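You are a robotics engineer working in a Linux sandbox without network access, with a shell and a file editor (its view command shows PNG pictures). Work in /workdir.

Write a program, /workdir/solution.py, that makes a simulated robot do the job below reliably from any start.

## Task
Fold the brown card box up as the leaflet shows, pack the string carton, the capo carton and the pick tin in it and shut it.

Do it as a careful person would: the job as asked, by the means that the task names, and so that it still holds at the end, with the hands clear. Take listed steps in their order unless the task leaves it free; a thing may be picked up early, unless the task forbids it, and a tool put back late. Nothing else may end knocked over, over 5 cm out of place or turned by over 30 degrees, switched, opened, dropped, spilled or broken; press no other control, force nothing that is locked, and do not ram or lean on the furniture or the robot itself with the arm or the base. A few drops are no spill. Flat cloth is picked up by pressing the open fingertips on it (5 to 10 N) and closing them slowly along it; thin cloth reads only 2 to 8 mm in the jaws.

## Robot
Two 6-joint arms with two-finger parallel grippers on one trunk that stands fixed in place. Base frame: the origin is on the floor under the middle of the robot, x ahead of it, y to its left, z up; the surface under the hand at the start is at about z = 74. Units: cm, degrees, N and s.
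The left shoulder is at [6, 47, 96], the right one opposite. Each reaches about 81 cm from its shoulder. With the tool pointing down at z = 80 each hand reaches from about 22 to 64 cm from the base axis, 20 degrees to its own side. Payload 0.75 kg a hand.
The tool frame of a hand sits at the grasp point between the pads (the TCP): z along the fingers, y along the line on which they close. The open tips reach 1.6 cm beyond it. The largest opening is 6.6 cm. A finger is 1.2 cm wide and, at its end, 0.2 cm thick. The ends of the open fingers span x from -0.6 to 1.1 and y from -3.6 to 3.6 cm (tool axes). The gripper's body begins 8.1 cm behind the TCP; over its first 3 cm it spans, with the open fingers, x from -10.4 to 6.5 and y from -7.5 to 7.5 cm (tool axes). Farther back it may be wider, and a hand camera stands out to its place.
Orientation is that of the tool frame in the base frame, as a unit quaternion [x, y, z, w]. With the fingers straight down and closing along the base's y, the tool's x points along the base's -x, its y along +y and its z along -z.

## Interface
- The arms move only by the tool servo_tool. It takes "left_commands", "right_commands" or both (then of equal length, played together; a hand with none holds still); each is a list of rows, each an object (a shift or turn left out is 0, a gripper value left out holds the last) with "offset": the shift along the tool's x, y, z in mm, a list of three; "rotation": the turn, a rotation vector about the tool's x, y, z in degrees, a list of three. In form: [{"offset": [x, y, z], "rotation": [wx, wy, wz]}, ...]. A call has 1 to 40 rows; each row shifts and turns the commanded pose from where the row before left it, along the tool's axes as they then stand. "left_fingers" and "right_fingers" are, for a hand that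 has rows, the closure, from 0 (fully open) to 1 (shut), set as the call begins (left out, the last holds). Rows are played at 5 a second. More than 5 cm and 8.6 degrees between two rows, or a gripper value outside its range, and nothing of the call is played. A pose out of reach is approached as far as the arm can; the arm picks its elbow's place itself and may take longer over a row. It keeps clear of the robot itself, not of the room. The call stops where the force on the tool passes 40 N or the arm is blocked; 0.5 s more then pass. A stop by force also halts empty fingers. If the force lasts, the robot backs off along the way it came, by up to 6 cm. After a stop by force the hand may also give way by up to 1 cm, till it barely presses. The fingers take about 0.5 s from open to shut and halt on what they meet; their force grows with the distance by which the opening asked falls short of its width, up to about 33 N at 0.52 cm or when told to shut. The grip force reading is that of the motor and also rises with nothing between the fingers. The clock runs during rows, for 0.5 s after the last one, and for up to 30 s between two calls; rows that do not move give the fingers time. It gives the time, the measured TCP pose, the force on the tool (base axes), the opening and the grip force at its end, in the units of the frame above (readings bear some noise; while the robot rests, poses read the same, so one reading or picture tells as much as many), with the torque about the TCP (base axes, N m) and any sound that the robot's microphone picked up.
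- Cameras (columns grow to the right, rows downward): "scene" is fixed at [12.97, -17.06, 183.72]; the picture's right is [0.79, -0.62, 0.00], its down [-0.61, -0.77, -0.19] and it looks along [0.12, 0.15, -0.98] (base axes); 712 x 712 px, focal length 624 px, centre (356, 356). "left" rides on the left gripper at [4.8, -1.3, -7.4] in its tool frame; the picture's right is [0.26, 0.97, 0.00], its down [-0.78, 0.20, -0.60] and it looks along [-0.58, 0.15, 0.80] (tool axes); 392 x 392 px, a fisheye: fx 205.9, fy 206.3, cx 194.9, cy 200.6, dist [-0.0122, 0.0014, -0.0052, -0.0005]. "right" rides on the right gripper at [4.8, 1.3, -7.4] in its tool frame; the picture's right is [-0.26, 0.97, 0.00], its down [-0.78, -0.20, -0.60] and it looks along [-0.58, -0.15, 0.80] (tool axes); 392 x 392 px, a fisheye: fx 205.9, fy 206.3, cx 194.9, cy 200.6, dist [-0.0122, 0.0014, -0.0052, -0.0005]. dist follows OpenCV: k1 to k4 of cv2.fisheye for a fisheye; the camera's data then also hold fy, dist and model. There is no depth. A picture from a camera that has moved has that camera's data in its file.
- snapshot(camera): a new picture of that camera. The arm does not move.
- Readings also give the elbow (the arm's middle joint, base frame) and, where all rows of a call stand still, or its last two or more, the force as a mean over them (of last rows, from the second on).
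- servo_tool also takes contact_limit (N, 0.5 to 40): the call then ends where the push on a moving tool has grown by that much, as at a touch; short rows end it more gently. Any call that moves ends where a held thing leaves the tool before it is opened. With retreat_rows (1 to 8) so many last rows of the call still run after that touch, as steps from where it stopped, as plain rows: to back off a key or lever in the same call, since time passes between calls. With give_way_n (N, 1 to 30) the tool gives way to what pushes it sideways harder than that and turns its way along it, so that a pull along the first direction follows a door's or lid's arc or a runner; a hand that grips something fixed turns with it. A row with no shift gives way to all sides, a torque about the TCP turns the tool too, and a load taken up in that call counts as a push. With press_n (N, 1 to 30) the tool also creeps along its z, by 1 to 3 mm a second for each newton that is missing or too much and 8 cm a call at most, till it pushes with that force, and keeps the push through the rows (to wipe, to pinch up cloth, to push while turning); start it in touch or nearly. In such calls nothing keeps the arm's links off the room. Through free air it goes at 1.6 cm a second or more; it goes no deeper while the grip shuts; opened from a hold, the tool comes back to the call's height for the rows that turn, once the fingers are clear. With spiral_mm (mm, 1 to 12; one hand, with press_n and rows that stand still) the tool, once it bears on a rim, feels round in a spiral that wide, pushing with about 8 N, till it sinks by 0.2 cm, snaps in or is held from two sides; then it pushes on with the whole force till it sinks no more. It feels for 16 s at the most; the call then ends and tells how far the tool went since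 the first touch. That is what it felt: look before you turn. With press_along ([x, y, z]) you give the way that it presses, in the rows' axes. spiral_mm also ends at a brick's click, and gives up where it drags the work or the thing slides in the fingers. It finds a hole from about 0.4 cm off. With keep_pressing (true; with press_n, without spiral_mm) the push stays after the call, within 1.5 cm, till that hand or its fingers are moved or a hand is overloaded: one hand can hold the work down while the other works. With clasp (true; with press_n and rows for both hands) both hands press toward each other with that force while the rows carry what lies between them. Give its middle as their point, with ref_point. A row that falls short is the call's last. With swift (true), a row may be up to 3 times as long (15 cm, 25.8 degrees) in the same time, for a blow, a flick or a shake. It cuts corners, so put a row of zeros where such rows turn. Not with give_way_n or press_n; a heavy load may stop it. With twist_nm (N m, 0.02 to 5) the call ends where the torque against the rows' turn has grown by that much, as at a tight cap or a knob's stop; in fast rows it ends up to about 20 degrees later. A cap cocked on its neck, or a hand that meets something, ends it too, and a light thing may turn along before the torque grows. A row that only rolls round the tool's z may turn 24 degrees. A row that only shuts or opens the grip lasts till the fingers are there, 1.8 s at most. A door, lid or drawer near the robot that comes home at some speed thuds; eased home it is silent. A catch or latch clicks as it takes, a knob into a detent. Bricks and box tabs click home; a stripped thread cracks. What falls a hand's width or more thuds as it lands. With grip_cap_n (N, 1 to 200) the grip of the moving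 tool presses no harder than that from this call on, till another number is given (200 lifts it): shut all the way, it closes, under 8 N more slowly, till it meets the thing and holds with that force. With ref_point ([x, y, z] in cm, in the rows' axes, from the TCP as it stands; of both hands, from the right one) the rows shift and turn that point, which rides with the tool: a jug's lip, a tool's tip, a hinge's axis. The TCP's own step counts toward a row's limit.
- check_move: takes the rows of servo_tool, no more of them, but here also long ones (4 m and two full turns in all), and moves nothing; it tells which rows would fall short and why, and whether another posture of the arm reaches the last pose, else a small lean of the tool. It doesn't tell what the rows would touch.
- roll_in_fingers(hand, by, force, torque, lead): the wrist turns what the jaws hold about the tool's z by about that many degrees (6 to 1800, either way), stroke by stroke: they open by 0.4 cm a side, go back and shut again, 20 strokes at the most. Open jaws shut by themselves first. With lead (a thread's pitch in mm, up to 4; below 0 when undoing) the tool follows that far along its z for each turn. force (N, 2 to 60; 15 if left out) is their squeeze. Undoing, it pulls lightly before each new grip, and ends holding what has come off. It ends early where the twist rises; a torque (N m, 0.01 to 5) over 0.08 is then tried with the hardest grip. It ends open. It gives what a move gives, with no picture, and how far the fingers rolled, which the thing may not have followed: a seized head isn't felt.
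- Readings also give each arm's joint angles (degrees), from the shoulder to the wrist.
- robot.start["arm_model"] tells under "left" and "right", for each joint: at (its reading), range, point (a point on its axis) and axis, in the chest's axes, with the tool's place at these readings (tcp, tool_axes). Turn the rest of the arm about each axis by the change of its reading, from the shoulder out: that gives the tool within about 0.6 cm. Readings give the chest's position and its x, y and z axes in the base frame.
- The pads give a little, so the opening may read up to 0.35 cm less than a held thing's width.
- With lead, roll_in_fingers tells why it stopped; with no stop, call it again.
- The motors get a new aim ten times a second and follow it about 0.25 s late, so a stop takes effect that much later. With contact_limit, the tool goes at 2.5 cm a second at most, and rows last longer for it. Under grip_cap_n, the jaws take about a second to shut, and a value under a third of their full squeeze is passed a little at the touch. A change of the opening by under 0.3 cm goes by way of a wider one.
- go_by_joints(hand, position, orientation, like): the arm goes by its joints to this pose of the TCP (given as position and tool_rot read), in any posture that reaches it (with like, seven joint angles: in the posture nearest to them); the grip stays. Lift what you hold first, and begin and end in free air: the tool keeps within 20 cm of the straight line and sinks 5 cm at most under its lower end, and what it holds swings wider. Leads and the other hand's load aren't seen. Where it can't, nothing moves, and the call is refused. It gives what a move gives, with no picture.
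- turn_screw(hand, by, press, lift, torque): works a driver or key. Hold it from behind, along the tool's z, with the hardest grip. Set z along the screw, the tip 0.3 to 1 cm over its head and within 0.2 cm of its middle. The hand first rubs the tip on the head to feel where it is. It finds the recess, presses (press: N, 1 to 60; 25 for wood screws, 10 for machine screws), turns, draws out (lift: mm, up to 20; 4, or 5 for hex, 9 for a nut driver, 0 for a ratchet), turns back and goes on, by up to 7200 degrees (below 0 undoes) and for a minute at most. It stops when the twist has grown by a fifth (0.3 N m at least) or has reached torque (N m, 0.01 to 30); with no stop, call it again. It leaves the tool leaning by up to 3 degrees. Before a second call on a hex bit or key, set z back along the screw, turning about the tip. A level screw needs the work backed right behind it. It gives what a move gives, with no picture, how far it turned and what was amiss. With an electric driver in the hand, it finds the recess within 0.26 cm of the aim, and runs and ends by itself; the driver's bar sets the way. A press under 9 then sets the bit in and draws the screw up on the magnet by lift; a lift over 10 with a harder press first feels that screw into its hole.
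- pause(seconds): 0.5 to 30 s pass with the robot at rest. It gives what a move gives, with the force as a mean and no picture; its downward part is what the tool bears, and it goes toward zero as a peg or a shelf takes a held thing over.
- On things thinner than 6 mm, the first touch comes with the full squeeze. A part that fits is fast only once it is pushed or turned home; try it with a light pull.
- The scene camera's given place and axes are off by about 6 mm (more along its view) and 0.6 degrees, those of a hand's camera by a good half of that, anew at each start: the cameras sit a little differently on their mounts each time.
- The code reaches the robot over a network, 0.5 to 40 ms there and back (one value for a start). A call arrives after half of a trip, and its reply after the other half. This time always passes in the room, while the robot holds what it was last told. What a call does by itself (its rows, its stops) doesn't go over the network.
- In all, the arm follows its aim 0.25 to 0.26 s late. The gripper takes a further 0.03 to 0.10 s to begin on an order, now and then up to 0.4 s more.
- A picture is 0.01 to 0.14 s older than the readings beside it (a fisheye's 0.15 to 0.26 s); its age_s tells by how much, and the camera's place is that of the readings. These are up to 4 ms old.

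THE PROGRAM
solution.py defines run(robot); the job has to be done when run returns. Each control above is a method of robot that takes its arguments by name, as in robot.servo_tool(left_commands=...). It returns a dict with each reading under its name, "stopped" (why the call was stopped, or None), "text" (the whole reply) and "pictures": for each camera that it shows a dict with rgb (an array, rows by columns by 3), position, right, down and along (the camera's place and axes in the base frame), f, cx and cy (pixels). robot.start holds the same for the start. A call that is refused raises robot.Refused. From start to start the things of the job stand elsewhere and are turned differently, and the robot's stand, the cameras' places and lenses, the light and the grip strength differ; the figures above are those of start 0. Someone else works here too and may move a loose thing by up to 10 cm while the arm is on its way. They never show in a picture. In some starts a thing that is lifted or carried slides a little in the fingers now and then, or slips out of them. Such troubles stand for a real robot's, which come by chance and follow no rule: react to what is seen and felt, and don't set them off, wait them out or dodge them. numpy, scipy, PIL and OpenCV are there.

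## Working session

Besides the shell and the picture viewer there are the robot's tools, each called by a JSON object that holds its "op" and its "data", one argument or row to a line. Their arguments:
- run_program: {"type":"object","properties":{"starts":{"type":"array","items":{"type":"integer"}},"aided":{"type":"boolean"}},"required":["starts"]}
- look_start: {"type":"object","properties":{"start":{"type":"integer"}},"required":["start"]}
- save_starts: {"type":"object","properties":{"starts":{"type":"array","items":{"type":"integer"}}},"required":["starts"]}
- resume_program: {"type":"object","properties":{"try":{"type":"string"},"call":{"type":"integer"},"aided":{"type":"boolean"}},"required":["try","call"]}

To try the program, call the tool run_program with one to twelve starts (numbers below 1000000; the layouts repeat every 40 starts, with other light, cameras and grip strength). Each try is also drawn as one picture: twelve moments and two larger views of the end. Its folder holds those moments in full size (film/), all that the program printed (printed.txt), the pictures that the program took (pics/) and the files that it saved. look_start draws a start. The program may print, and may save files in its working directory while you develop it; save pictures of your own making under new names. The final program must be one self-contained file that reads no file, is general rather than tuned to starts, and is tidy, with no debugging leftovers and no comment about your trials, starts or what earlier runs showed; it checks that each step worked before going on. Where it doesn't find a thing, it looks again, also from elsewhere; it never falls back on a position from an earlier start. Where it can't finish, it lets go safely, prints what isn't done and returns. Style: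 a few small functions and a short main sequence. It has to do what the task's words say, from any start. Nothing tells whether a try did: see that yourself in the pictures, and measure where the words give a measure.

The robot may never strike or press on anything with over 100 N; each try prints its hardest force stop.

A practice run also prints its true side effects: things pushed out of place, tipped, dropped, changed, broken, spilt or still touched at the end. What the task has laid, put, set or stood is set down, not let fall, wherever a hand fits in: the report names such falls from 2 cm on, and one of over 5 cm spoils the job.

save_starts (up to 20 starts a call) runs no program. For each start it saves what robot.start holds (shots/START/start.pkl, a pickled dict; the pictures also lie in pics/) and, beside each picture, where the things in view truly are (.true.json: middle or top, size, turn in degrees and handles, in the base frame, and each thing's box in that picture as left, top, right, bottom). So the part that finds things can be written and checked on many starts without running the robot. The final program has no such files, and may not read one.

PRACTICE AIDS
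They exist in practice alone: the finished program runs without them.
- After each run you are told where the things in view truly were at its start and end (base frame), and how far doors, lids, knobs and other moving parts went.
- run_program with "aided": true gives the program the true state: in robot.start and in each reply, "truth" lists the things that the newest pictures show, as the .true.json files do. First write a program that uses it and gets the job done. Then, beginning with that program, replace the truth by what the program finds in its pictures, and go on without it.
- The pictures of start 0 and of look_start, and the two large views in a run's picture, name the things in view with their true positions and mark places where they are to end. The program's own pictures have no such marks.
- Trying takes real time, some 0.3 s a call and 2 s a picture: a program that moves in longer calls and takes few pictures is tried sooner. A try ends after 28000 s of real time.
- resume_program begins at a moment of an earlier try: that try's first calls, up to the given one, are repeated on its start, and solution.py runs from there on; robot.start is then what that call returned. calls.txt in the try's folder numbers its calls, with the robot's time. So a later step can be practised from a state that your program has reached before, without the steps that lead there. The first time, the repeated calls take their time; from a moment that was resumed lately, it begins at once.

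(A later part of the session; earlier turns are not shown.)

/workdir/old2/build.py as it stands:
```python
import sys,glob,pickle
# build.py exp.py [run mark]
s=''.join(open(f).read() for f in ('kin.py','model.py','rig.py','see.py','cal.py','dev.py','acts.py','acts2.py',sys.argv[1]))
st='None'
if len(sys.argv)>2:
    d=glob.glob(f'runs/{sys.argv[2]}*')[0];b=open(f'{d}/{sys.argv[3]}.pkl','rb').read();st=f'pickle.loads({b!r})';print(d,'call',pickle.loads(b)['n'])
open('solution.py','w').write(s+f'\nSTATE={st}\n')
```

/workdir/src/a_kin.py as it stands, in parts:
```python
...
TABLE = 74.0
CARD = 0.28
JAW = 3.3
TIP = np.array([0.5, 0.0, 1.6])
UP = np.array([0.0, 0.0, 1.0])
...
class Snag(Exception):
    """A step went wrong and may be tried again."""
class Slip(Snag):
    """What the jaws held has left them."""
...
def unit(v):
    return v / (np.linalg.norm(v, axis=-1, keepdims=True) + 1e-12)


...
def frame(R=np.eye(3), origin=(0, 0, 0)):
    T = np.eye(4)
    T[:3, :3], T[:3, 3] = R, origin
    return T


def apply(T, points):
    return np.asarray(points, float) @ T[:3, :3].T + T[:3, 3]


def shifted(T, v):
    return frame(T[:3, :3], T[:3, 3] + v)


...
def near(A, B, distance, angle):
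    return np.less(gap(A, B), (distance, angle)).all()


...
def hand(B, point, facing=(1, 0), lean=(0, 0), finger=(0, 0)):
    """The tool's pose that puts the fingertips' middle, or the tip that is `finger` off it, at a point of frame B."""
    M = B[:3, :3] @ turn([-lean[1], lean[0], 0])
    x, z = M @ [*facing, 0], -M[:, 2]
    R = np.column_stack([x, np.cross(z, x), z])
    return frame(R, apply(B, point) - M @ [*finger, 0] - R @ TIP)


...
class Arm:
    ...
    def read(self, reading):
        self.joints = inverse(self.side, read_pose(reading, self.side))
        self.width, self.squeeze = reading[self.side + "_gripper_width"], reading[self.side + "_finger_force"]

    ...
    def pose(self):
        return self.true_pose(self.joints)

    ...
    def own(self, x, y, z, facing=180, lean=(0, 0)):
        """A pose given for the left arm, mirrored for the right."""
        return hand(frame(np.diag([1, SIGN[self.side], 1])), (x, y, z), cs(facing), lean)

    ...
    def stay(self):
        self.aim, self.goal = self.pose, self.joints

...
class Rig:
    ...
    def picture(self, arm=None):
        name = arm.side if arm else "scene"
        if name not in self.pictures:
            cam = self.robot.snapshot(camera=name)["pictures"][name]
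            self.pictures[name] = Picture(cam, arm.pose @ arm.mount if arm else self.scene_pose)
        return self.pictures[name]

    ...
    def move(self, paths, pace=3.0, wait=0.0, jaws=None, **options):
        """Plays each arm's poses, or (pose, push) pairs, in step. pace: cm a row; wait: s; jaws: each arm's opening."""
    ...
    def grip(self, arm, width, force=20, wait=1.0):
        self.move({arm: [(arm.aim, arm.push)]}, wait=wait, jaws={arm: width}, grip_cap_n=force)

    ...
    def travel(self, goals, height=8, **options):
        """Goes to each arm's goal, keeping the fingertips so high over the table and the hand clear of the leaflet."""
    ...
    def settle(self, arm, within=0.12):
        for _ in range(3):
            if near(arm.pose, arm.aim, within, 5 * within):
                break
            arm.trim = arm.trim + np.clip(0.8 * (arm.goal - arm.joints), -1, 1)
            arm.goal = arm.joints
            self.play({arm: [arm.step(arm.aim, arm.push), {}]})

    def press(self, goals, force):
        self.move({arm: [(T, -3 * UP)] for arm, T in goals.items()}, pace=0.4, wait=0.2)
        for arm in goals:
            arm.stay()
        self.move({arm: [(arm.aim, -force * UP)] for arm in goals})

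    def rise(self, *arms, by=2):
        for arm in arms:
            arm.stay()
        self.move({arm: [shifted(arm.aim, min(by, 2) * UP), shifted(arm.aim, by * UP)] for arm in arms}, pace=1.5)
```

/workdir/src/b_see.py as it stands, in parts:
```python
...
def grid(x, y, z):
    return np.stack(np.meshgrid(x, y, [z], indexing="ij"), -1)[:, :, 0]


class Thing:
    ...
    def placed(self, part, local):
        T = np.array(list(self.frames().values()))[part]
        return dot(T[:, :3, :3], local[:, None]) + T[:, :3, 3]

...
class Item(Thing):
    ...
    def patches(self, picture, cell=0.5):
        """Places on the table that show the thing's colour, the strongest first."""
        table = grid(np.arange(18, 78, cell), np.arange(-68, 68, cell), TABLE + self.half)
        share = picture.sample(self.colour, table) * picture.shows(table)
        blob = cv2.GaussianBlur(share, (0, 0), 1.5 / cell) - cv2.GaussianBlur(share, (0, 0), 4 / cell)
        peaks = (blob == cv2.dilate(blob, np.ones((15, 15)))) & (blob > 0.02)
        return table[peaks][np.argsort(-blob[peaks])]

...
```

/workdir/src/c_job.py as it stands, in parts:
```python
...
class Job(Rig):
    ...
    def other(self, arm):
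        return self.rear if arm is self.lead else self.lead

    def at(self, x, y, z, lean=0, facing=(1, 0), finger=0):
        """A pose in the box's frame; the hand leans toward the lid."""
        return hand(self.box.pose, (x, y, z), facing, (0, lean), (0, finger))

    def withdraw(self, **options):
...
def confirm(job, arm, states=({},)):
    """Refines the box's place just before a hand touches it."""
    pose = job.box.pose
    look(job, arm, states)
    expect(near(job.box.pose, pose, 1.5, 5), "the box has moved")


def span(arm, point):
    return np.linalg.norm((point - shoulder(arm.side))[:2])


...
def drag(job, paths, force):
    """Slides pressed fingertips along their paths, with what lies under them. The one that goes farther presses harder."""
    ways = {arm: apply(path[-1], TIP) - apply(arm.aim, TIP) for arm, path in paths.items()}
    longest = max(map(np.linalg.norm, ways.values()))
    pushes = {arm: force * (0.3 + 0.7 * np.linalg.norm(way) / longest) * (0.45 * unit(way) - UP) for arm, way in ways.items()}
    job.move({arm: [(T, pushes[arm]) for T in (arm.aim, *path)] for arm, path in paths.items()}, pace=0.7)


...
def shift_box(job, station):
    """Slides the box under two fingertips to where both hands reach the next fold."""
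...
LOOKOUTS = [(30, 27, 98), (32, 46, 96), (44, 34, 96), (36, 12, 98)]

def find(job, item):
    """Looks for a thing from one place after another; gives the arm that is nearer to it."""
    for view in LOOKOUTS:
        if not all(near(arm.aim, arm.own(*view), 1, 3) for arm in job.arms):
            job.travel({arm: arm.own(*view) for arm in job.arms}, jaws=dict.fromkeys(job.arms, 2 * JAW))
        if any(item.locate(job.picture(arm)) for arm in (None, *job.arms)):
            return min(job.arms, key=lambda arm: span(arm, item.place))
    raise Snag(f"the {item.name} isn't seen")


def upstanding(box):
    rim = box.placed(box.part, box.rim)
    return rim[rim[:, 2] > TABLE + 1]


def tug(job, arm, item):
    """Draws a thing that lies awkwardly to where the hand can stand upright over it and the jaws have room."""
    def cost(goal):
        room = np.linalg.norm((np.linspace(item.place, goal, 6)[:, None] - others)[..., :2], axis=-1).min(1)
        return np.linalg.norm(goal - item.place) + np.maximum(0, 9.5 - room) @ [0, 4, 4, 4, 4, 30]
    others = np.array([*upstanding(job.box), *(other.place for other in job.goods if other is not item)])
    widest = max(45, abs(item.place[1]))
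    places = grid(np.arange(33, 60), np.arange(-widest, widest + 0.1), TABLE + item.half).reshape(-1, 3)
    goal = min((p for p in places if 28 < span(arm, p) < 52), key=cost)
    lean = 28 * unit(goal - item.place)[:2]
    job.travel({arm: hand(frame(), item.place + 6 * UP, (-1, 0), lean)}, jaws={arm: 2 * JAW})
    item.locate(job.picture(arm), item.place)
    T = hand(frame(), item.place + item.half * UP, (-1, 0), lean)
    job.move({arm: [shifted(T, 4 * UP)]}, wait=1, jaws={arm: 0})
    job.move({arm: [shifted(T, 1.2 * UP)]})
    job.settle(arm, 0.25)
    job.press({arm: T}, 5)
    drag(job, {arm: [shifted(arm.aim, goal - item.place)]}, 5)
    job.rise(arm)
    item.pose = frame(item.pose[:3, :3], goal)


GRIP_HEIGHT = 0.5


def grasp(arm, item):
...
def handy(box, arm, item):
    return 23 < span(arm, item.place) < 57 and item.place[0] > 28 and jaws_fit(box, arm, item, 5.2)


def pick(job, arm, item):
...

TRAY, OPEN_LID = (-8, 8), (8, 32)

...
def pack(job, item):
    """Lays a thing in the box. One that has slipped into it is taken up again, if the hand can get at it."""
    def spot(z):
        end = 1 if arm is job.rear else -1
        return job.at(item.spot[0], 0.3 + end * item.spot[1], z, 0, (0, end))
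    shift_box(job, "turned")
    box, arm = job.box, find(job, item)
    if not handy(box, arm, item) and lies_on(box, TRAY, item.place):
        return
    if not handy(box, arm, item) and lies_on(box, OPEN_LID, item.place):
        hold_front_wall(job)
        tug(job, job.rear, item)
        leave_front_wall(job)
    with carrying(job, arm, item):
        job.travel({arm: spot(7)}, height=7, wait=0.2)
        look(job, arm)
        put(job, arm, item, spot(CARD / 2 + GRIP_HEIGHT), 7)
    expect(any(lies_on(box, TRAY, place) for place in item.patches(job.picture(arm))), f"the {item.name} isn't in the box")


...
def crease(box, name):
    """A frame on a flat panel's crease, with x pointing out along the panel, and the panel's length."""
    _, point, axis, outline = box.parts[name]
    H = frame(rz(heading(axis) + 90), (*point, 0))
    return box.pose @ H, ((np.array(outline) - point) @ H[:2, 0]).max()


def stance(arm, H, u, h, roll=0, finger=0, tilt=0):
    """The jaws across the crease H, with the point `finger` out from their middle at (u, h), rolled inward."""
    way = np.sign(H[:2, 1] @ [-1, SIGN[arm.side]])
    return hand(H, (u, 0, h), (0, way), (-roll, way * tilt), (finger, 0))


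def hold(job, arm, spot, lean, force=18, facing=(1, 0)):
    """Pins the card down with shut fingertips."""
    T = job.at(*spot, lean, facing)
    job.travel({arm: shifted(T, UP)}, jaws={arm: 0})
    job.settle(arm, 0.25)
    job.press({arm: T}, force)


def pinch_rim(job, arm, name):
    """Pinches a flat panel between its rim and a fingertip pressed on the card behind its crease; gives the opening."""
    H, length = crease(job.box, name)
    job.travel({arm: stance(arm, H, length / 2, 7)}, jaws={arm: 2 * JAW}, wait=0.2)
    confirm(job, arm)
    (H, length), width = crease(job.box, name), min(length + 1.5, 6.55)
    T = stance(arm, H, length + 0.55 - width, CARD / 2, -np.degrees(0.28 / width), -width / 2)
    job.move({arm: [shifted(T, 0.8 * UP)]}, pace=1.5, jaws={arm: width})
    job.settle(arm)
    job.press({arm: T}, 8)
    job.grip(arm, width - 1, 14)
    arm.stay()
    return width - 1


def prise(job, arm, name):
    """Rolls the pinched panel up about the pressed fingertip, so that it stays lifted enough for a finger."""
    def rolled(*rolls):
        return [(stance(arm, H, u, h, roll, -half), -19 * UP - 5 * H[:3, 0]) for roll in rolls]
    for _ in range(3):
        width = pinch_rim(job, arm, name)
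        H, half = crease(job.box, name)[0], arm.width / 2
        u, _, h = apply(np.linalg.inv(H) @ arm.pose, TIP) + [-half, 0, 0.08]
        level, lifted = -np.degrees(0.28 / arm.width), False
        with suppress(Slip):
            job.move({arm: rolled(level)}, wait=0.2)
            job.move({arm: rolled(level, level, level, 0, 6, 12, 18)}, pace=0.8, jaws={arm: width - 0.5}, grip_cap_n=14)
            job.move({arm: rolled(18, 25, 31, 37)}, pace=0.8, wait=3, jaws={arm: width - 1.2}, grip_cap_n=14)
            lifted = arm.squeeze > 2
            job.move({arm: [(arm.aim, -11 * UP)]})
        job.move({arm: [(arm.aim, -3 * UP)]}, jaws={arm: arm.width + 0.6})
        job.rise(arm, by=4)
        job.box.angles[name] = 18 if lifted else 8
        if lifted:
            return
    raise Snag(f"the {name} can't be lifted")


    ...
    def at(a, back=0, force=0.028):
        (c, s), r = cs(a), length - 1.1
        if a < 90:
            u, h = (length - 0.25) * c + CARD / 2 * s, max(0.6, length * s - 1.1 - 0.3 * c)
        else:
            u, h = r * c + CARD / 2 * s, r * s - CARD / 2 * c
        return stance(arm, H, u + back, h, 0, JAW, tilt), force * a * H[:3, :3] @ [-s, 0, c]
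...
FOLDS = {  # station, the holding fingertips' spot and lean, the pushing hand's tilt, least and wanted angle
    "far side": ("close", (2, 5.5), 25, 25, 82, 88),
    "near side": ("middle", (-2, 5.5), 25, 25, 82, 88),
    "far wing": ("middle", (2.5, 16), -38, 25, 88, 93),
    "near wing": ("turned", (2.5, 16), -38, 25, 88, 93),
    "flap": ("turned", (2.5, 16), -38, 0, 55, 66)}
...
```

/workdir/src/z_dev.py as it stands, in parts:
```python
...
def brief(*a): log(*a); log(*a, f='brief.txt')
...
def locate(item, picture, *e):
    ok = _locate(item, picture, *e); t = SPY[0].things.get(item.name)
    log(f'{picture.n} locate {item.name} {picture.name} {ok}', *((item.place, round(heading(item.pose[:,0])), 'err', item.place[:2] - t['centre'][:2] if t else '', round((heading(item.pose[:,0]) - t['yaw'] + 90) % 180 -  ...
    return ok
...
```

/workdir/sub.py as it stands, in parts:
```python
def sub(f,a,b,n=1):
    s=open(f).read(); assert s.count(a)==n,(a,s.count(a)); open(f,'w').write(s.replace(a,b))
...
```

```bash
cd /workdir && sed -n 178,214p src/c_job.py; sed -n 686,831p src/c_job.py; cat x_rand.py
```

```text
# ---------------------------------------------------------------- moving things about

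def drag(job, paths, force):
    """Slides pressed fingertips along their paths, with what lies under them. The one that goes farther presses harder."""
    ways = {arm: apply(path[-1], TIP) - apply(arm.aim, TIP) for arm, path in paths.items()}
    longest = max(map(np.linalg.norm, ways.values()))
    pushes = {arm: force * (0.3 + 0.7 * np.linalg.norm(way) / longest) * (0.45 * unit(way) - UP) for arm, way in ways.items()}
    job.move({arm: [(T, pushes[arm]) for T in (arm.aim, *path)] for arm, path in paths.items()}, pace=0.7)


def slide_box(job, goal):
    box = job.box
    pins = {arm: job.at(*easiest(arm, (box.pose, goal), rows))
            for arm, rows in ((job.lead, [-4.5]), (job.rear, [26, 22, 17]))}
    job.travel({arm: shifted(T, UP) for arm, T in pins.items()}, jaws=dict.fromkeys(pins, 0))
    confirm(job, job.lead)
    job.press(pins, 6)
    for _ in range(3):
        moves = [slid(box.pose, u / 5 * slide(box.pose, goal)) @ np.linalg.inv(box.pose) for u in range(1, 6)]
        drag(job, {arm: [M @ arm.aim for M in moves] for arm in pins}, 13)
        box.pose = goal
        look(job, job.lead)
        if near(box.pose, goal, 0.5, 1.5) or not near(box.pose, goal, 2, 6):
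            break
    job.rise(*pins)


def shift_box(job, station):
    """Slides the box under two fingertips to where both hands reach the next fold."""
    job.withdraw()
    look(job, job.lead)
    for _ in range(4):
        if near(job.box.pose, job.station(station), 1.0, 2.5):
            return job.withdraw()
        slide_box(job, job.station(station))
    raise Snag("the box can't be slid into reach")
# ---------------------------------------------------------------- the lid

LID_STATES = [{"back": back, "lid": lid, "flap": 64}
              for back in range(0, 60, 5) for lid in range(max(0, back - 27), back + 9, 2)]


def mend_lid(job):
    """Folds the wings and the flap up again where the packing has pushed them down."""
    for name in ("far wing", "near wing", "flap"):
        *_, least, _ = FOLDS[name]
        gauge(job, job.rear, name)
        if job.box.angles[name] < least:
            fold_up(job, name)
    shift_box(job, "turned")


def lid_stands(box):
    return box.angles["back"] + box.angles["lid"] > 55


def lift_by_wing(job, arm):
    def wing(back, up=0):
        return hand(job.box.frames(back=back, lid=back / 6)["lid"], (9.2, 24, 2.2 + up), (0, 1), (0, 35))
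    job.travel({arm: wing(0, 4)}, jaws={arm: 4})
    job.settle(arm)
    job.move({arm: [wing(0)]}, pace=1.5)
    job.grip(arm, 0, 15)
    expect(0.06 < arm.width < 0.6, "the lid's wing isn't in the jaws")
    job.move({arm: [wing(a) for a in range(5, 61, 5)]}, pace=1.5, wait=3)
    job.move({arm: [wing(a) for a in (50, 40, 30, 22)]}, pace=2)
    job.grip(arm, 2.5, wait=0.4)
    job.move({arm: [wing(22, 6), job.at(0, 36, 18, 30)]})


def raise_lid(job):
    """Lifts the lid by a wing and then pushes it over from behind, so that the back wall and the lid stay up."""
    def behind(back, lid, along):
        return job.at(*apply(np.linalg.inv(box.pose) @ box.frames(back=back, lid=lid)["lid"], (0, 13.96 + along, -0.3)), 50)
    box, rear = job.box, job.rear
    job.withdraw()
    look(job, job.lead, LID_STATES)
    hold_front_wall(job)
    confirm(job, rear)
    if box.angles["back"] < 18:
        lift_by_wing(job, rear)
        look(job, rear, LID_STATES)
        expect(box.angles["back"] > 12, "the back wall doesn't stay lifted")
    job.move({rear: [job.at(0, 38, 14, 35), job.at(0, 34, 1.2, 50)]}, jaws={rear: 0})
    job.move({rear: [behind(*w) for w in ((3, 1, 14.5), (20, 10, 14.5), (35, 22, 14), (50, 35, 11), (62, 48, 8),
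                                          (75, 58, 6), (84, 65, 6))]}, pace=1, wait=4)
    job.move({rear: [job.at(0, 15, 9, 50), job.at(0, 24, 12, 50)]}, pace=2)
    leave_front_wall(job)
    box.angles.update(back=50, lid=28)
    look(job, job.lead, LID_STATES)
    expect(lid_stands(box), "the lid doesn't stay up")


def tuck_flap(job):
    """One hand brings the lid down with both fingertips while the other steers the flap in behind the front wall."""
    def over(y, z=7.0, force=0):
        return job.at(0, y, z, 42, finger=-2.8), -force * UP

    def ahead(y, z, force=0):
        return job.at(0, y, z, -55), force * job.box.pose[:3, 1]
    lead, rear = job.lead, job.rear
    job.move({lead: [ahead(-14, 9), ahead(-11, 2.5)], rear: [over(28, 12), over(25, 5.2)]}, jaws={lead: 0, rear: 5.6})
    confirm(job, lead)
    job.move({lead: [ahead(-9, 2.5)]}, pace=1)
    job.move({rear: [over(16, 5.2), over(14), over(7), over(4.5, 7, 1.5)]}, pace=1)
    job.settle(rear)
    job.move({lead: [ahead(-14, 3.5), ahead(-14, 11)]}, wait=0.2)
    job.box.angles.update(back=90, lid=68, flap=58)
    confirm(job, lead)
    for point in ((-9.7, 10.2), (-8.9, 9.3, 1), (-7.8, 8.65, 2), (-6.7, 8.45, 3)):
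        job.move({lead: [ahead(*point)]}, pace=1)
    for z, point in ((6.6, (-6.4, 7.4, 3)), (6.2, (-6.7, 6.4, 3))):
        job.move({rear: [over(4.4, z, 5)], lead: [ahead(*point)]}, pace=0.7)
    job.settle(rear, 0.2)
    job.move({lead: [ahead(-11, 8)]}, pace=1)
    job.move({lead: [ahead(-11, 11), job.at(0, -6, 11, -35)]})
    for z, force in ((7, 1), (6, 2), (5.45, 3), (5.45, 7)):
        job.move({lead: [(job.at(0, -6, z, -35), -force * UP)]}, pace=0.5)
        expect(z > 6.5 or lead.pose[2, 3] < lead.aim[2, 3] + 0.25, "the flap isn't behind the front wall")
    job.move({rear: [over(8, 9)]}, wait=6)


SHUT = {"back": 88, "lid": 92, "flap": 86}


def shut_lid(job):
    """Shuts the lid with its wings and flap inside the walls."""
    job.withdraw()
    look(job, job.lead, LID_STATES)
    if not lid_stands(job.box):
        raise_lid(job)
    tuck_flap(job)
    job.rise(job.lead, by=6)
    job.withdraw(wait=3)
    job.box.angles.update(SHUT)
    look(job, job.lead, [SHUT] + LID_STATES)
    expect(job.box.angles["back"] + job.box.angles["lid"] > 174, "the lid doesn't stay shut")


# ---------------------------------------------------------------- the whole job

def back_off(job):
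    """Opens the jaws and draws both hands out the way their fingers point."""
    for arm in job.arms:
        with suppress(Snag):
            job.release(arm, 2 * JAW if arm.width > 0.1 else 0)
        for _ in range(5):
            if apply(arm.pose, TIP)[2] < TABLE + 9:
                arm.stay()
                with suppress(Snag):
                    job.move({arm: [shifted(arm.aim, 2 * (UP - arm.aim[:3, 2]))]}, pace=1.5)
    for arm in job.arms:
        with suppress(Snag):
            job.travel({arm: arm.home})
        with suppress(job.robot.Refused):
            job.swing(arm, arm.home)


def attempt(job, step, *args):
    for _ in range(8):
        try:
            return step(job, *args)
        except (Snag, job.robot.Refused) as snag:
            trouble = snag
            back_off(job)
    raise Unfinished(trouble)


def plan(job):
    return [(calibrate,), (make_room,),
            (fold_up, "far side"), (fold_up, "near side"), (fold_ears, "front"), (fold_ears, "back"), (close_front,),
            (fold_up, "far wing"), (fold_up, "near wing"), (fold_up, "flap"),
            *((pack, item) for item in job.goods), (mend_lid,), (raise_lid,), (shut_lid,)]


def run(robot):
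    job = Job(robot)
    try:
        for step in plan(job):
            attempt(job, *step)
    except Unfinished as trouble:
        print(f"The box isn't packed and shut: {trouble}.")
_pack = pack
def pack(job, item):
    if not DROPS[item.name]: return _pack(job, item)
    y = DROPS[item.name].pop(0)
    shift_box(job, "turned")
    arm = find(job, item); pick(job, arm, item)
    end = 1 if arm is job.rear else -1
    B = job.at(item.spot[0], 0.3 + end * item.spot[1], 7, 0, (0, end)); A = shifted(arm.aim, 6.5 * UP)
    A2 = shifted(A, np.array([min(0, FAR - A[0, 3]), 0, 0]))
    ya, yb = (apply(np.linalg.inv(job.box.pose), T[:3, 3])[1] for T in (A2, B))
    u = np.clip((end * y - ya) / (yb - ya), 0, 1)
    job.move({arm: [A, A2, between(arm.side, A2, B, u)]})
    job.move({arm: [between(arm.side, A2, B, min(1, u + 0.03))]}, jaws={arm: 6.6})
    job.picture(); job.picture(arm)
    t = job.robot.things[item.name]
    brief('DROPPED', item.name, y, apply(np.linalg.inv(job.box.pose), t['centre']), 'yaw', t['yaw'], 'tilt', t.get('tilt'))
    raise Slip('dev drop')
DROPS = {}
_calibrate = calibrate
def calibrate(job):
    _calibrate(job)
    rng = np.random.default_rng(int(abs(job.box.pose[0, 3]) * 1000))
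    for it in job.goods:
        lid = (it.name == 'pick tin') == (job.lead.side == 'right')
        DROPS[it.name] = [round(rng.uniform(7, 36) if lid else rng.uniform(7, 17), 1)]
    brief('DROPS', DROPS)
```

```bash
cd /workdir && cat sub.py && sed -n 122,135p src/c_job.py && cat src/z_dev.py | sed -n 1,110p
```

```text
def sub(f,a,b,n=1):
    s=open(f).read(); assert s.count(a)==n,(a,s.count(a)); open(f,'w').write(s.replace(a,b))
A='src/a_kin.py';B='src/b_see.py';C='src/c_job.py';Z='src/z_dev.py'


def gather_touches(job, arm):
    touches = []
    for row in (-17, -5, 5) if arm is job.lead else (5, 17, 27):
        spot = easiest(arm, [job.box.pose], [row])
        if strain(arm, apply(job.box.pose, spot)) < 1:
            job.travel({arm: job.at(*spot[:2], 1.5)}, height=4, jaws={arm: 0})
            job.move({arm: [(job.at(*spot[:2], -0.15), -4 * UP)]}, pace=0.5, wait=0.2)
            touches.append(arm.joints)
    job.withdraw()
    return touches




# ================= development harness =================
import pickle, sys, time, traceback
np.set_printoptions(precision=2, suppress=True, linewidth=220)
def log(*a, f='log.txt'):
    with open(f, 'a') as h: print(*a, file=h)
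def brief(*a): log(*a); log(*a, f='brief.txt')
NAMES = {'right side':'near side','left side':'far side','right front ear':'near front ear','left front ear':'far front ear','right back ear':'near back ear','left back ear':'far back ear','front wall':'front','wall top':'top','inner wall':'inner','back wall':'back','lid':'lid','lid flap':'flap','right lid wing':'near wing','left lid wing':'far wing'}
def abbr(k): return ''.join(w[0] for w in k.split()) if ' ' in k else k
class Spy:
    def __init__(s, robot):
        s.robot, s.n, s.Refused, s.start, s.ang, s.things, s.last, s.box, s.t = robot, 0, robot.Refused, robot.start, {}, {}, {}, None, 0
        s.note(robot.start)
    def note(s, r):
        s.r = r; s.t = r.get('t', s.t)
        for t in r.get('truth', []):
            s.things[t['name']] = t
            if t['name'] == 'brown card box': s.box = (*t['centre'][:2], t['yaw'] % 360, t['tilt'])
        for t in r.get('truth', []):
            k = NAMES.get(t['name'][15:])
            if k and s.box:
                if not 90 < s.box[2] < 270: k = k.replace('near', 'X').replace('far', 'near').replace('X', 'far')
                s.ang[k] = t['now']
    def __getattr__(s, name):
        def call(**k):
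            s.n += 1
            try: r = getattr(s.robot, name)(**k)
            except s.Refused as e: brief('  ! refused', s.n, name, str(e)[:200]); raise
            s.note(r)
            for l in r['text'].split('\n'):
                if any(w in l for w in ('stopped', 'reach', 'sound', 'hear', 'click', 'clear', 'left the')): brief('  !', s.n, l[:200])
            return r
        return call
    def news(s):
        d = {abbr(k): round(v) for k, v in s.ang.items() if abs(v - s.last.get(k, 0)) > 1}
        s.last.update({k: v for k, v in s.ang.items() if abbr(k) in d})
        o = ' '.join(f'{k}={v}' for k, v in d.items())
        if s.box and s.box != s.last.get('box'): o += ' box(%.1f,%.1f,%.0f,%.0f)' % s.box; s.last['box'] = s.box
        for k in ('string carton', 'capo carton', 'pick tin', 'leaflet'):
            t = s.things.get(k)
            if t and np.linalg.norm(np.array(t['centre']) - s.last.get(k, 0)) > (0.09 if k == 'leaflet' else 0.3):
                s.last[k] = np.array(t['centre']); o += f" {k[:4]}{s.last[k]}y{t['yaw']:.0f}" + (f"t{t['tilt']:.0f}" if t.get('tilt') else '')
        return o
def caller():
    fs = [f for f in traceback.extract_stack()[:-2] if f.name not in ('play', 'move', 'travel', 'grip', '<lambda>', 'logged_look', 'confirm')]
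    return f'{fs[-1].name}:{fs[-1].lineno}'
_play = Rig.play
def play(job, rows, **o):
    try: _play(job, rows, **o)
    finally:
        S = job.robot; B = job.box.pose; out = f'{S.n} {caller()} '
        for a in rows:
            T = np.linalg.inv(B) @ a.pose
            tips = [apply(T, TIP + [0, e * a.width / 2, 0]) for e in ((1, -1) if a.width > 1 else (0,))]
            out += f"{a.side[0].upper()}{''.join(map(str, tips))} e{B[:3,:3].T @ (a.pose - a.aim)[:3,3]} F{(B[:3,:3].T @ S.r[a.side + '_wrist_force']).round().astype(int)} w{a.width:.2f}/{a.squeeze:.0f} "
        log(out.replace('  ', ' ').replace('[ ', '[').replace(' ]', ']'), S.news())
Rig.play = play
_picture = Rig.picture
def picture(job, arm=None):
    p = _picture(job, arm)
    if not hasattr(p, 'n'): p.n = job.robot.n; p.name = arm.side if arm else 'scene'; POSES[p.n] = (p.name, p.pose, job.box.pose, dict(job.box.angles), dict(job.robot.ang)); pickle.dump(POSES, open('poses.pkl', 'wb'))
    return p
POSES = {}
Rig.picture = picture
_look, _locate_box, _locate = look, locate_box, Item.locate
def locate_box(box, pictures, hinges):
    box.count = _locate_box(box, pictures, hinges); return box.count
def logged_look(job, arm, states=({},)):
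    before = job.box.pose; t0 = time.process_time()
    try: _look(job, arm, states)
    finally:
        S, B = job.robot, job.box.pose
        err = np.array([B[0,3]-S.box[0], B[1,3]-S.box[1], (heading(B[:,1])-90-S.box[2]+180)%360-180]) if S.box else ''
        (brief if states[0] else log)(f'{S.n} LOOK {caller()} n={job.box.count} moved{slide(before, B)} err{err}', *(f'{abbr(k)} {job.box.angles[k]:.1f}/{S.ang.get(k, -1):.1f}' for k in states[0]), f'cpu{time.process_time()-t0:.1f}', S.news())
look = logged_look
def locate(item, picture, *e):
    ok = _locate(item, picture, *e); t = SPY[0].things.get(item.name)
    log(f'{picture.n} locate {item.name} {picture.name} {ok}', *((item.place, round(heading(item.pose[:,0])), 'err', item.place[:2] - t['centre'][:2] if t else '', round((heading(item.pose[:,0]) - t['yaw'] + 90) % 180 - 90) if t else '') if ok else ()))
    return ok
Item.locate = locate
_back_off = back_off
def back_off(job):
    e = sys.exc_info(); brief('  SNAG', job.robot.n, repr(e[1])[:150], [f'{f.name}:{f.lineno}' for f in traceback.extract_tb(e[2])[1:4]])
    job.snags += 1
    if job.snags > MAX_SNAGS: raise Unfinished('dev: too many snags')
    _back_off(job)
SPY = []
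def run(robot):
    if STATE: robot.start['pictures'] = {k: dict(position=[0,0,0], right=[1,0,0], down=[0,1,0], along=[0,0,1]) for k in (*SIGN, 'scene')}
    S = Spy(robot); SPY.append(S); job = Job(S); job.snags = 0; first = 0
    if STATE:
        for a, d in zip(job.arms, STATE['arms']): a.__dict__.update(d); a.read(robot.start)
        job.box.pose, job.box.angles, job.scene_pose, first, S.n, S.box = STATE['pose'], STATE['angles'], STATE['scene'], STATE['next'], STATE['n'], S.box or STATE['box']
        S.ang = {**STATE['ang'], **S.ang}
        for it, p in zip(job.goods, STATE['goods']): it.pose = p
        job.lead, job.rear = job.arms if STATE['lead'] == 'left' else job.arms[::-1]
        if FIRST is not None: first = FIRST; job.box.angles.update({k: v for k, v in S.ang.items() if abs(v - job.box.angles[k]) > 8})
    t0 = time.time()
    try:
        for i, step in list(enumerate(plan(job)))[first:LAST + 1]:
            log(f'--- {i}', step[0].__name__, *[getattr(a, 'name', a) for a in step[1:]])
            attempt(job, *step)
            pickle.dump(dict(arms=[a.__dict__ for a in job.arms], pose=job.box.pose, angles=job.box.angles, scene=job.scene_pose, next=i + 1, n=S.n, ang=S.ang, box=S.box, goods=[it.pose for it in job.goods], lead=job.lead.side), open(f'mark{i}.pkl', 'wb'))
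            brief(f'DONE {i}', step[0].__name__, *[getattr(a, 'name', a) for a in step[1:]], f'call {S.n} t{S.t:.0f} real{time.time()-t0:.0f}')
            if i == 0: brief(*(f'{a.offset} {a.shift}' for a in job.arms))
    except Unfinished as e:
        brief('UNFINISHED', e)
    S.snapshot(camera='scene')
    brief('END', ' '.join(f'{abbr(k)}={v:.0f}' for k, v in S.ang.items() if abs(v) > 0.5))
```

```bash
cd /workdir && cat build.py && grep DONE runs/082_start25/brief.txt | head -9 && ls runs/082_start25 && cat > x_tmp.py <<'E'
def pinch_test(job, arm, name, step, inward, gap_):
    H, length = crease(job.box, name)
    job.travel({arm: stance(arm, H, length / 2, 7)}, jaws={arm: 2 * JAW}, wait=0.2)
    confirm(job, arm)
    (H, length), width = crease(job.box, name), min(length + 1.5, 6.55)
    T = stance(arm, H, length + gap_ - width, CARD / 2, -np.degrees(step / width), -width / 2)
    job.move({arm: [shifted(T, 0.8 * UP)]}, pace=1.5, jaws={arm: width})
    job.settle(arm)
    job.press({arm: T}, 8)
    def tips():
        P = np.linalg.inv(H) @ arm.pose
        return np.array(sorted([apply(P, TIP + [0, e * arm.width / 2, 0])[0] for e in (1, -1)])) - [0, length]
    a = tips()
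    arm.push = arm.push - inward * H[:3, 0]
    job.grip(arm, width - 1, 14)
    brief('PINCH', name, step, inward, gap_, a, tips(), arm.width, arm.squeeze)
    arm.stay()
    job.move({arm: [(arm.aim, -3 * UP)]})
    job.move({arm: [(arm.aim, -1 * UP)]}, jaws={arm: arm.width + 0.3})
    job.rise(arm, by=4)
def fold_up(job, name):
    shift_box(job, FOLDS[name][0])
    for v in [(0.28,0,.55),(0.19,0,.55),(0.1,0,.55),(0.28,3,.55),(0.28,5,.55),(0.19,3,.55)]*2:
        with suppress(Slip): pinch_test(job, job.rear, name, *v)
E
python3 build.py dev last=7 from=082_start25:6 x=x_tmp.py
```

```text
# build.py final | build.py dev [last=N] [snags=N] [from=RUN:MARK] [x=extra.py]
import sys,glob,pickle
o=dict(a.split('=') for a in sys.argv[2:])
s=''.join(open('src/'+f).read() for f in ('a_kin.py','b_see.py','c_job.py'))
if sys.argv[1]=='dev':
    s+=open('src/z_dev.py').read();st='None'
    if 'from' in o:
        r,m=o['from'].split(':');d=glob.glob(f'runs/{r}*')[0];b=open(f'{d}/mark{m}.pkl','rb').read();st=f'pickle.loads({b!r})';print(d,'call',pickle.loads(b)['n'])
    s+=f"\nSTATE={st}\nLAST={o.get('last',99)}\nFIRST={o.get('first')}\nMAX_SNAGS={o.get('snags',6)}\n"
    if 'x' in o: s+=open(o['x']).read()
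open('solution.py','w').write(s);compile(s,'solution.py','exec')
DONE 0 calibrate call 50 t104 real113
DONE 1 make_room call 65 t136 real135
DONE 2 fold_up far side call 150 t305 real286
DONE 3 fold_up near side call 198 t408 real380
DONE 4 fold_ears front call 231 t493 real459
DONE 5 fold_ears back call 264 t575 real536
DONE 6 close_front call 335 t730 real664
DONE 7 fold_up far wing call 698 t1378 real1238
DONE 8 fold_up near wing call 764 t1527 real1384
brief.txt
calls.txt
film
film.png
log.txt
mark0.pkl
mark1.pkl
mark2.pkl
mark3.pkl
mark4.pkl
mark5.pkl
mark6.pkl
mark7.pkl
mark8.pkl
mark9.pkl
pics
poses.pkl
printed.txt
solution.py
runs/082_start25 call 335
```

{"op": "resume_program", "data": {
  "try": "082_start25",
  "call": 335,
  "aided": true
}}

```text
start 25: the program ran to its end; ended at 915 s after 135 calls; force stops 0; side effects: none; picture: runs/083_start25/film.png
truly, at the start (base frame, cm): brown card box middle [33.7, 2.7, 74.1], turned -3.0 degrees; string carton middle [33.0, -28.5, 74.8], turned -39.0 degrees; brown card box inside top [33.7, 2.8, 74.3], turned -3.0 degrees; capo carton middle [52.5, -23.6, 74.8], turned -113.0 degrees; pick tin middle [29.6, 43.8, 74.8], turned 123.0 degrees; brown card box wall top middle [32.9, -11.6, 74.1], turned to -0.0 degrees (shut 90.0, open 0.0); brown card box inner wall middle [32.7, -14.6, 74.1], turned to -0.0 degrees (shut 90.0, open 0.0); brown card box front wall middle [33.0, -8.6, 74.1], turned to -0.0 degrees (shut 90.0, open 0.0); brown card box back wall middle [34.4, 14.0, 74.1], turned to -0.0 degrees (shut 90.0, open 0.0); brown card box right front ear middle [45.3, -9.3, 74.1], turned to -0.0 degrees (shut 90.0, open 0.0); brown card box left front ear middle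 [20.8, -7.9, 74.1], turned to -0.0 degrees (shut 90.0, open 0.0); brown card box left back ear middle [22.1, 14.6, 74.1], turned to 0.0 degrees (shut 90.0, open 0.0); brown card box lid middle [35.0, 24.8, 74.1], turned to 0.0 degrees (shut 90.0, open 0.0); brown card box right back ear middle [46.6, 13.2, 74.1], turned to 0.0 degrees (shut 90.0, open 0.0); brown card box left side middle [21.4, 3.4, 74.1], turned to 0.0 degrees (shut 90.0, open 0.0); brown card box right side middle [46.0, 1.9, 74.1], turned to 0.0 degrees (shut 90.0, open 0.0)
truly, at the end (base frame, cm): brown card box middle [38.6, -1.5, 74.2], turned 5.0 degrees; string carton middle [33.0, -28.5, 74.8], turned -39.0 degrees; brown card box inside top [38.6, -1.3, 74.3], turned 5.0 degrees; capo carton middle [55.0, -43.2, 74.8], turned -89.0 degrees; pick tin middle [29.6, 43.8, 74.8], turned 123.0 degrees; brown card box right lid wing middle [47.8, 21.9, 74.2], turned to 1.2 degrees (shut 90.0, open 0.0); brown card box lid middle [36.6, 20.6, 74.1], turned to 0.0 degrees (shut 90.0, open 0.0); brown card box lid flap middle [35.6, 30.9, 74.2], turned to 0.2 degrees (shut 90.0, open 0.0); brown card box right back ear middle [44.6, 7.4, 76.9], turned to 89.9 degrees (shut 90.0, open 0.0); brown card box back wall middle [37.6, 9.8, 74.2], turned to -0.0 degrees (shut 90.0, open 0.0); brown card box left lid wing middle [25.3, 19.9, 74.2], turned to 0.3 degrees (shut 90.0, open 0.0); brown card box left back ear middle [31.0, 6.2, 76.9], turned to 89.3 degrees (shut 90.0, open 0.0); brown card box right side middle [48.3, -0.6, 76.8], turned to 87.3 degrees (shut 90.0, open 0.0); brown card box wall top middle [39.7, -13.4, 78.6], turned to 37.2 degrees (shut 90.0, open 0.0); brown card box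 inner wall middle [39.4, -11.0, 79.9], turned to 71.4 degrees (shut 90.0, open 0.0); brown card box left front ear middle [32.6, -10.5, 76.9], turned to 88.5 degrees (shut 90.0, open 0.0)
truly, parts that move: brown card box wall top turns from 90 (shut) to 0 (open) degrees: -0 at the start, -0.7 to 66.9 on the way, 37.2 at the end; brown card box inner wall turns from 90 (shut) to 0 (open) degrees: -0 at the start, -0 to 123.6 on the way, 71.4 at the end; brown card box front wall turns from 90 (shut) to 0 (open) degrees: -0 at the start, -1.6 to 90.7 on the way, 52 at the end; brown card box back wall turns from 90 (shut) to 0 (open) degrees: -0 at the start, -1 to 0.2 on the way, -0 at the end; brown card box right front ear turns from 90 (shut) to 0 (open) degrees: -0 at the start, -29.7 to 151.2 on the way, 88.2 at the end; brown card box left front ear turns from 90 (shut) to 0 (open) degrees: -0 at the start, -48.4 to 151.6 on the way, 88.5 at the end; brown card box left back ear turns from 90 (shut) to 0 (open) degrees: 0 at the start, -48.3 to 155 on the way, 89.3 at the end; brown card box lid turns from 90 (shut) to 0 (open) degrees: 0 at the start, -0.2 to 1 on the way, 0 at the end
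```

```bash
cd /workdir && cat runs/083_start25/brief.txt | cut -c1-200
```

```text
PINCH far wing 0.28 0 0.55 [-0.88  0.6 ] [-0.44  0.17] 5.19 3.9
PINCH far wing 0.19 0 0.55 [-0.84  0.76] [-0.51  0.18] 5.27 7.5
PINCH far wing 0.1 0 0.55 [-0.98  0.56] [-0.68  0.07] 5.33 9.4
PINCH far wing 0.28 3 0.55 [-0.77  0.69] [-0.08  0.53] 5.2 2.2
PINCH far wing 0.28 5 0.55 [-0.86  0.6 ] [-0.16  0.41] 5.16 1.2
PINCH far wing 0.19 3 0.55 [-0.91  0.55] [-0.42  0.25] 5.25 4.2
PINCH far wing 0.28 0 0.55 [-0.89  0.6 ] [-0.13  0.37] 5.08 0.8
PINCH far wing 0.19 0 0.55 [-0.95  0.55] [-0.57  0.13] 5.28 8.4
PINCH far wing 0.1 0 0.55 [-0.97  0.51] [-0.83  0.01] 5.42 10.0
PINCH far wing 0.28 3 0.55 [-0.94  0.48] [-0.35  0.18] 5.11 3.3
PINCH far wing 0.28 5 0.55 [-0.93  0.64] [-0.42  0.23] 5.24 4.3
PINCH far wing 0.19 3 0.55 [-1.11  0.41] [-1.09 -0.09] 5.58 12.5
DONE 7 fold_up far wing call 469 t915 real151
END top=37 inner=71 front=52 ffe=88 nfe=88 nbe=89 fbe=90 ns=89 fs=87 fw=1
```

```bash
cd /workdir
python3 - <<'E'
from sub import *
sub(C,'''def pinch_rim(job, arm, name):
    """Pinches a flat panel between its rim and a fingertip pressed on the card behind its crease; gives the opening."""
''','''def pinch_rim(job, arm, name, step):
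    """Pinches a flat panel between its rim and a fingertip pressed on the card behind its crease, a step higher."""
''')
sub(C,"-np.degrees(0.28 / width), -width / 2)","-np.degrees(step / width), -width / 2)")
sub(C,'''    for _ in range(3):
        width = pinch_rim(job, arm, name)
''','''    step = 0.28
    for _ in range(3):
        width = pinch_rim(job, arm, name, step)
''')
sub(C,'''        level, lifted = -np.degrees(0.28 / arm.width), False
''','''        level, lifted = -np.degrees(step / arm.width), False
        if arm.squeeze < 4.5:  # the outer finger has stuck on the table short of the rim: it is to bear less next time
            step -= 0.1
''')
E
grep -n "^def upstanding" -A3 src/c_job.py; grep -n "self.rim\b\|self.part\b" src/b_see.py | head; sed -n '/^class Thing/,/^def /p' src/b_see.py | head -70
```

```text
230:def upstanding(box):
231-    rim = box.placed(box.part, box.rim)
232-    return rim[rim[:, 2] > TABLE + 1]
233-
57:        self.part, self.rim, self.normals = map(np.array, zip(*rim))
74:        R, middle = F[self.part, :3, :3], self.placed(self.part, self.rim)
86:        return self.part[clear], (self.rim + face * UP)[clear], points[clear], out[clear]
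245:            if fit_thing(self, [picture]) > 0.6 * len(self.rim) and np.linalg.norm(self.place - place) < self.length / 2 + 1.2:
class Thing:
    """Hinged slabs on the table. parts: name -> (parent, point on the hinge, hinge axis, convex outline)."""
    blur = 1.0

    def __init__(self, parts, thickness, tint):
        self.parts, self.half, self.tint = parts, thickness / 2, tint
        self.pose, self.angles = frame(origin=(38, 0, TABLE + self.half)), dict.fromkeys(parts, 0.0)
        self.bounds, rim = [], []
        for i, (*_, outline) in enumerate(parts.values()):
            corners = np.pad(np.array(outline, float), ((0, 0), (0, 1)))
            sides = np.roll(corners, -1, 0) - corners
            normals = unit(np.cross(sides, UP))
            normals *= np.sign(dot(normals, corners - corners.mean(0)))[:, None]
            self.bounds.append((normals, dot(normals, corners)))
            for corner, side, normal in zip(corners, sides, normals):
                n = int(np.linalg.norm(side) / 0.5)
                rim += [(i, corner + side * (k + 0.5) / n, normal) for k in range(n)]
        self.part, self.rim, self.normals = map(np.array, zip(*rim))

    def frames(self, **angles):
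        """Each part's frame, with the hinges at their known angles or at those given."""
        F, angles = {None: self.pose}, {**self.angles, **angles}
        for name, (parent, point, axis, _) in self.parts.items():
            R, pivot = turn(angles[name] * np.array([*axis, 0])), np.array([*point, 0])
            F[name] = F[parent] @ frame(R, pivot - R @ pivot)
        return {name: F[name] for name in self.parts}

    def placed(self, part, local):
        T = np.array(list(self.frames().values()))[part]
        return dot(T[:, :3, :3], local[:, None]) + T[:, :3, 3]

    def silhouette(self, eye):
        """The rim points that stand against the table as seen from the eye: part, own place, place, outward way."""
        F = np.array(list(self.frames().values()))
        R, middle = F[self.part, :3, :3], self.placed(self.part, self.rim)
        normal, up, view = dot(R, self.normals[:, None]), R[:, :, 2], eye - middle
        face = -self.half * np.sign(dot(view, normal) * dot(view, up))[:, None]
        points = middle + face * up
        out = unit(np.cross(eye - points, np.cross(up, normal)))
        out *= np.sign(dot(out, 0.5 * normal + face * up))[:, None]
        clear = np.ones(len(points), bool)
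        for G, (normals, limits) in zip(np.linalg.inv(F), self.bounds):
            for beside in (0.05, 0.55):
                start, ray = apply(G, eye), (points + beside * out - eye) @ G[:3, :3].T
                hit = start - ray * (start[2] / ray[:, 2:])
                clear &= (hit @ normals.T > limits).any(1) | (start[2] * ray[:, 2] > 0)
        return self.part[clear], (self.rim + face * UP)[clear], points[clear], out[clear]


def steps_down(picture, thing, reach):
```

```bash
cd /workdir && cp -r src old2/src_083 && python3 - <<'E'
from sub import *
s=open(C).read()
a=s.index('def find(job, item):'); b=s.index('GRIP_HEIGHT = 0.5')
s=s[:a]+'''def find(job, item):
    """Looks for a thing from one place after another; gives the arm that is nearer to it."""
    for view in LOOKOUTS:
        if not all(near(arm.aim, arm.own(*view), 1, 3) for arm in job.arms):
            job.travel({arm: arm.own(*view) for arm in job.arms}, jaws=dict.fromkeys(job.arms, 2 * JAW))
        if any(item.locate(job.picture(arm)) for arm in (None, *job.arms)):
            return nearer(job, item)
    lay_flat(job, item)
    raise Snag(f"the {item.name} isn't seen")


def nearer(job, item):
    return min(job.arms, key=lambda arm: span(arm, item.place))


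def upstanding(box):
    rim = box.placed(box.part, box.rim)
    return rim[rim[:, 2] > TABLE + 1]


TRAY, OPEN_LID = (-8, 8), (8, 30.5)


def lies_on(box, stretch, point):
    x, y, _ = apply(np.linalg.inv(box.pose), point)
    return abs(x) < 9.5 and stretch[0] < y < stretch[1]


def lay_flat(job, item):
    """Tugs at a thing whose colour shows by the box though its shape doesn't: it leans there or stands on edge."""
    job.withdraw()
    for arm in (None, *job.arms):
        for place in item.patches(job.picture(arm))[:1]:
            if np.any(np.linalg.norm(upstanding(job.box) - place, axis=1) < 12):
                item.pose = frame(origin=place)
                return tug(job, item)


def roomy_place(job, arm, item):
    """A near place, this side of all walls, at which the hand can stand upright and the jaws have room."""
    def cost(goal):
        room = np.linalg.norm((np.linspace(item.place, goal, 30)[:, None] - others)[..., :2], axis=-1).min(1)
        tight, walled = np.maximum(0, 9.5 - room), room.min() < min(1.2, 0.8 * room[0])
        return np.linalg.norm(goal - item.place) + 16 * tight.mean() + 30 * tight[-1] + 1000 * walled
    others = np.array([*upstanding(job.box), *(other.place for other in job.goods if other is not item)])
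    widest = max(45, abs(item.place[1]))
    places = grid(np.arange(33, 60), np.arange(-widest, widest + 0.1), TABLE + item.half).reshape(-1, 3)
    return min((p for p in places if 28 < span(arm, p) < 52), key=cost)


def hold_front_wall(job):
    hold(job, job.lead, (0, -8.45, 5.5), -35, 8, (0, -1))


def leave_front_wall(job):
    job.rise(job.lead, by=0.7)
    job.move({job.lead: [job.at(0, -14, 9, -35, (0, -1))]})
    job.withdraw()


def tug(job, item):
    """Draws a thing to a roomy place with shut fingertips. The other hand holds the box if it lies on the lid."""
    on_lid = lies_on(job.box, OPEN_LID, item.place)
    arm = job.rear if on_lid else nearer(job, item)
    goal = roomy_place(job, arm, item)
    way = unit(goal - item.place)
    if on_lid:
        hold_front_wall(job)
    job.travel({arm: hand(frame(), item.place + 6 * UP, (-1, 0), 28 * way[:2])}, jaws={arm: 2 * JAW})
    flat = item.locate(job.picture(arm), item.place)
    T = hand(frame(), item.place + item.half * UP, (-1, 0), 28 * way[:2])
    job.move({arm: [shifted(T, 4.5 * UP)]}, wait=1, jaws={arm: 0})
    job.move({arm: [shifted(T, (1.2 if flat else 4) * UP)]})
    job.settle(arm, 0.25)
    if flat:
        job.press({arm: T}, 5)
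        T = arm.aim
    else:
        with suppress(Snag):
            job.move({arm: [T]}, pace=0.3, contact_limit=6)
    drag(job, {arm: [shifted(T, u * (goal - item.place)) for u in (0.6, 1)]}, 5)
    job.rise(arm)
    item.pose = frame(item.pose[:3, :3], goal)
    if on_lid:
        leave_front_wall(job)


'''+s[b:]
a=s.index('TRAY, OPEN_LID = (-8, 8), (8, 32)'); b=s.index('def pack(job, item):')
s=s[:a]+s[b:]
open(C,'w').write(s)
sub(C,'''    if not handy(box, arm, item) and lies_on(box, OPEN_LID, item.place):
        hold_front_wall(job)
        tug(job, job.rear, item)
        leave_front_wall(job)
''','')
sub(C,"        tug(job, arm, item)\n","        tug(job, item)\n")
E
grep -n "tug(" src/c_job.py; grep -n "^def hand" -A14 src/a_kin.py; grep -n "^def unit" -A3 src/a_kin.py
```

```text
255:                return tug(job, item)
280:def tug(job, item):
329:        tug(job, item)
159:def hand(B, point, facing=(1, 0), lean=(0, 0), finger=(0, 0)):
160-    """The tool's pose that puts the fingertips' middle, or the tip that is `finger` off it, at a point of frame B."""
161-    M = B[:3, :3] @ turn([-lean[1], lean[0], 0])
162-    x, z = M @ [*facing, 0], -M[:, 2]
163-    R = np.column_stack([x, np.cross(z, x), z])
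164-    return frame(R, apply(B, point) - M @ [*finger, 0] - R @ TIP)
165-
166-
167-def read_pose(reading, side):
168-    return frame(Rot.from_quat(reading[side + "_tool_rot"]).as_matrix(), reading[side + "_position"])
169-
170-
171-def camera_pose(cam):
172-    axes = np.column_stack([cam["right"], cam["down"], cam["along"]])
173-    return frame(Rot.from_matrix(axes).as_matrix(), cam["position"])
61:def unit(v):
62-    return v / (np.linalg.norm(v, axis=-1, keepdims=True) + 1e-12)
63-
64-
```

```bash
cd /workdir && cat > x_lean.py <<'E'
_pack = pack
def pack(job, item):
    if not DROPS[item.name]: return _pack(job, item)
    x, y, z, along = DROPS[item.name].pop(0)
    shift_box(job, "turned")
    arm = find(job, item); pick(job, arm, item)
    end = 1 if arm is job.rear else -1
    job.travel({arm: job.at(x, y, z + 0.7, 0, (0, end) if along == 'y' else (1, 0))}, height=7)
    job.settle(arm, 0.3)
    job.grip(arm, 6.6, wait=1)
    job.picture(); job.picture(arm)
    t = job.robot.things[item.name]
    brief('DROPPED', item.name, (x, y, along), apply(np.linalg.inv(job.box.pose), t['centre']), 'yaw', t['yaw'], 'tilt', t.get('tilt'))
    raise Slip('dev drop')
DROPS = {}
CARTON = [(-3, 32.5, 4.8, 'y'), (6.8, 22, 4.8, 'x'), (8.3, 22, 4.8, 'y'), (-8.3, 22, 4.8, 'y'), (-4, 27.8, 4.8, 'x'), (0, 28, 4.8, 'y'), (-11.5, 22, 4.8, 'x'), (-10.2, 20, 4.8, 'y'), (6, 10.5, 5.6, 'y'), (-7.5, 3, 5.6, 'x')]
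TIN = [(0, -9.8, 5.6, 'y'), (4, -9.3, 5.6, 'y'), (-3, -7.3, 5.6, 'y'), (-10.6, -3, 5.6, 'y')]
_calibrate = calibrate
def calibrate(job):
    _calibrate(job)
    rng = np.random.default_rng(int(abs(job.box.pose[0, 3]) * 1000))
    for it in job.goods:
        L = TIN if it.round else CARTON
        DROPS[it.name] = [L[rng.integers(len(L))]]
    brief('DROPS', DROPS)
E
python3 build.py dev last=13 snags=12 x=x_lean.py
```

```text
(no output)
```

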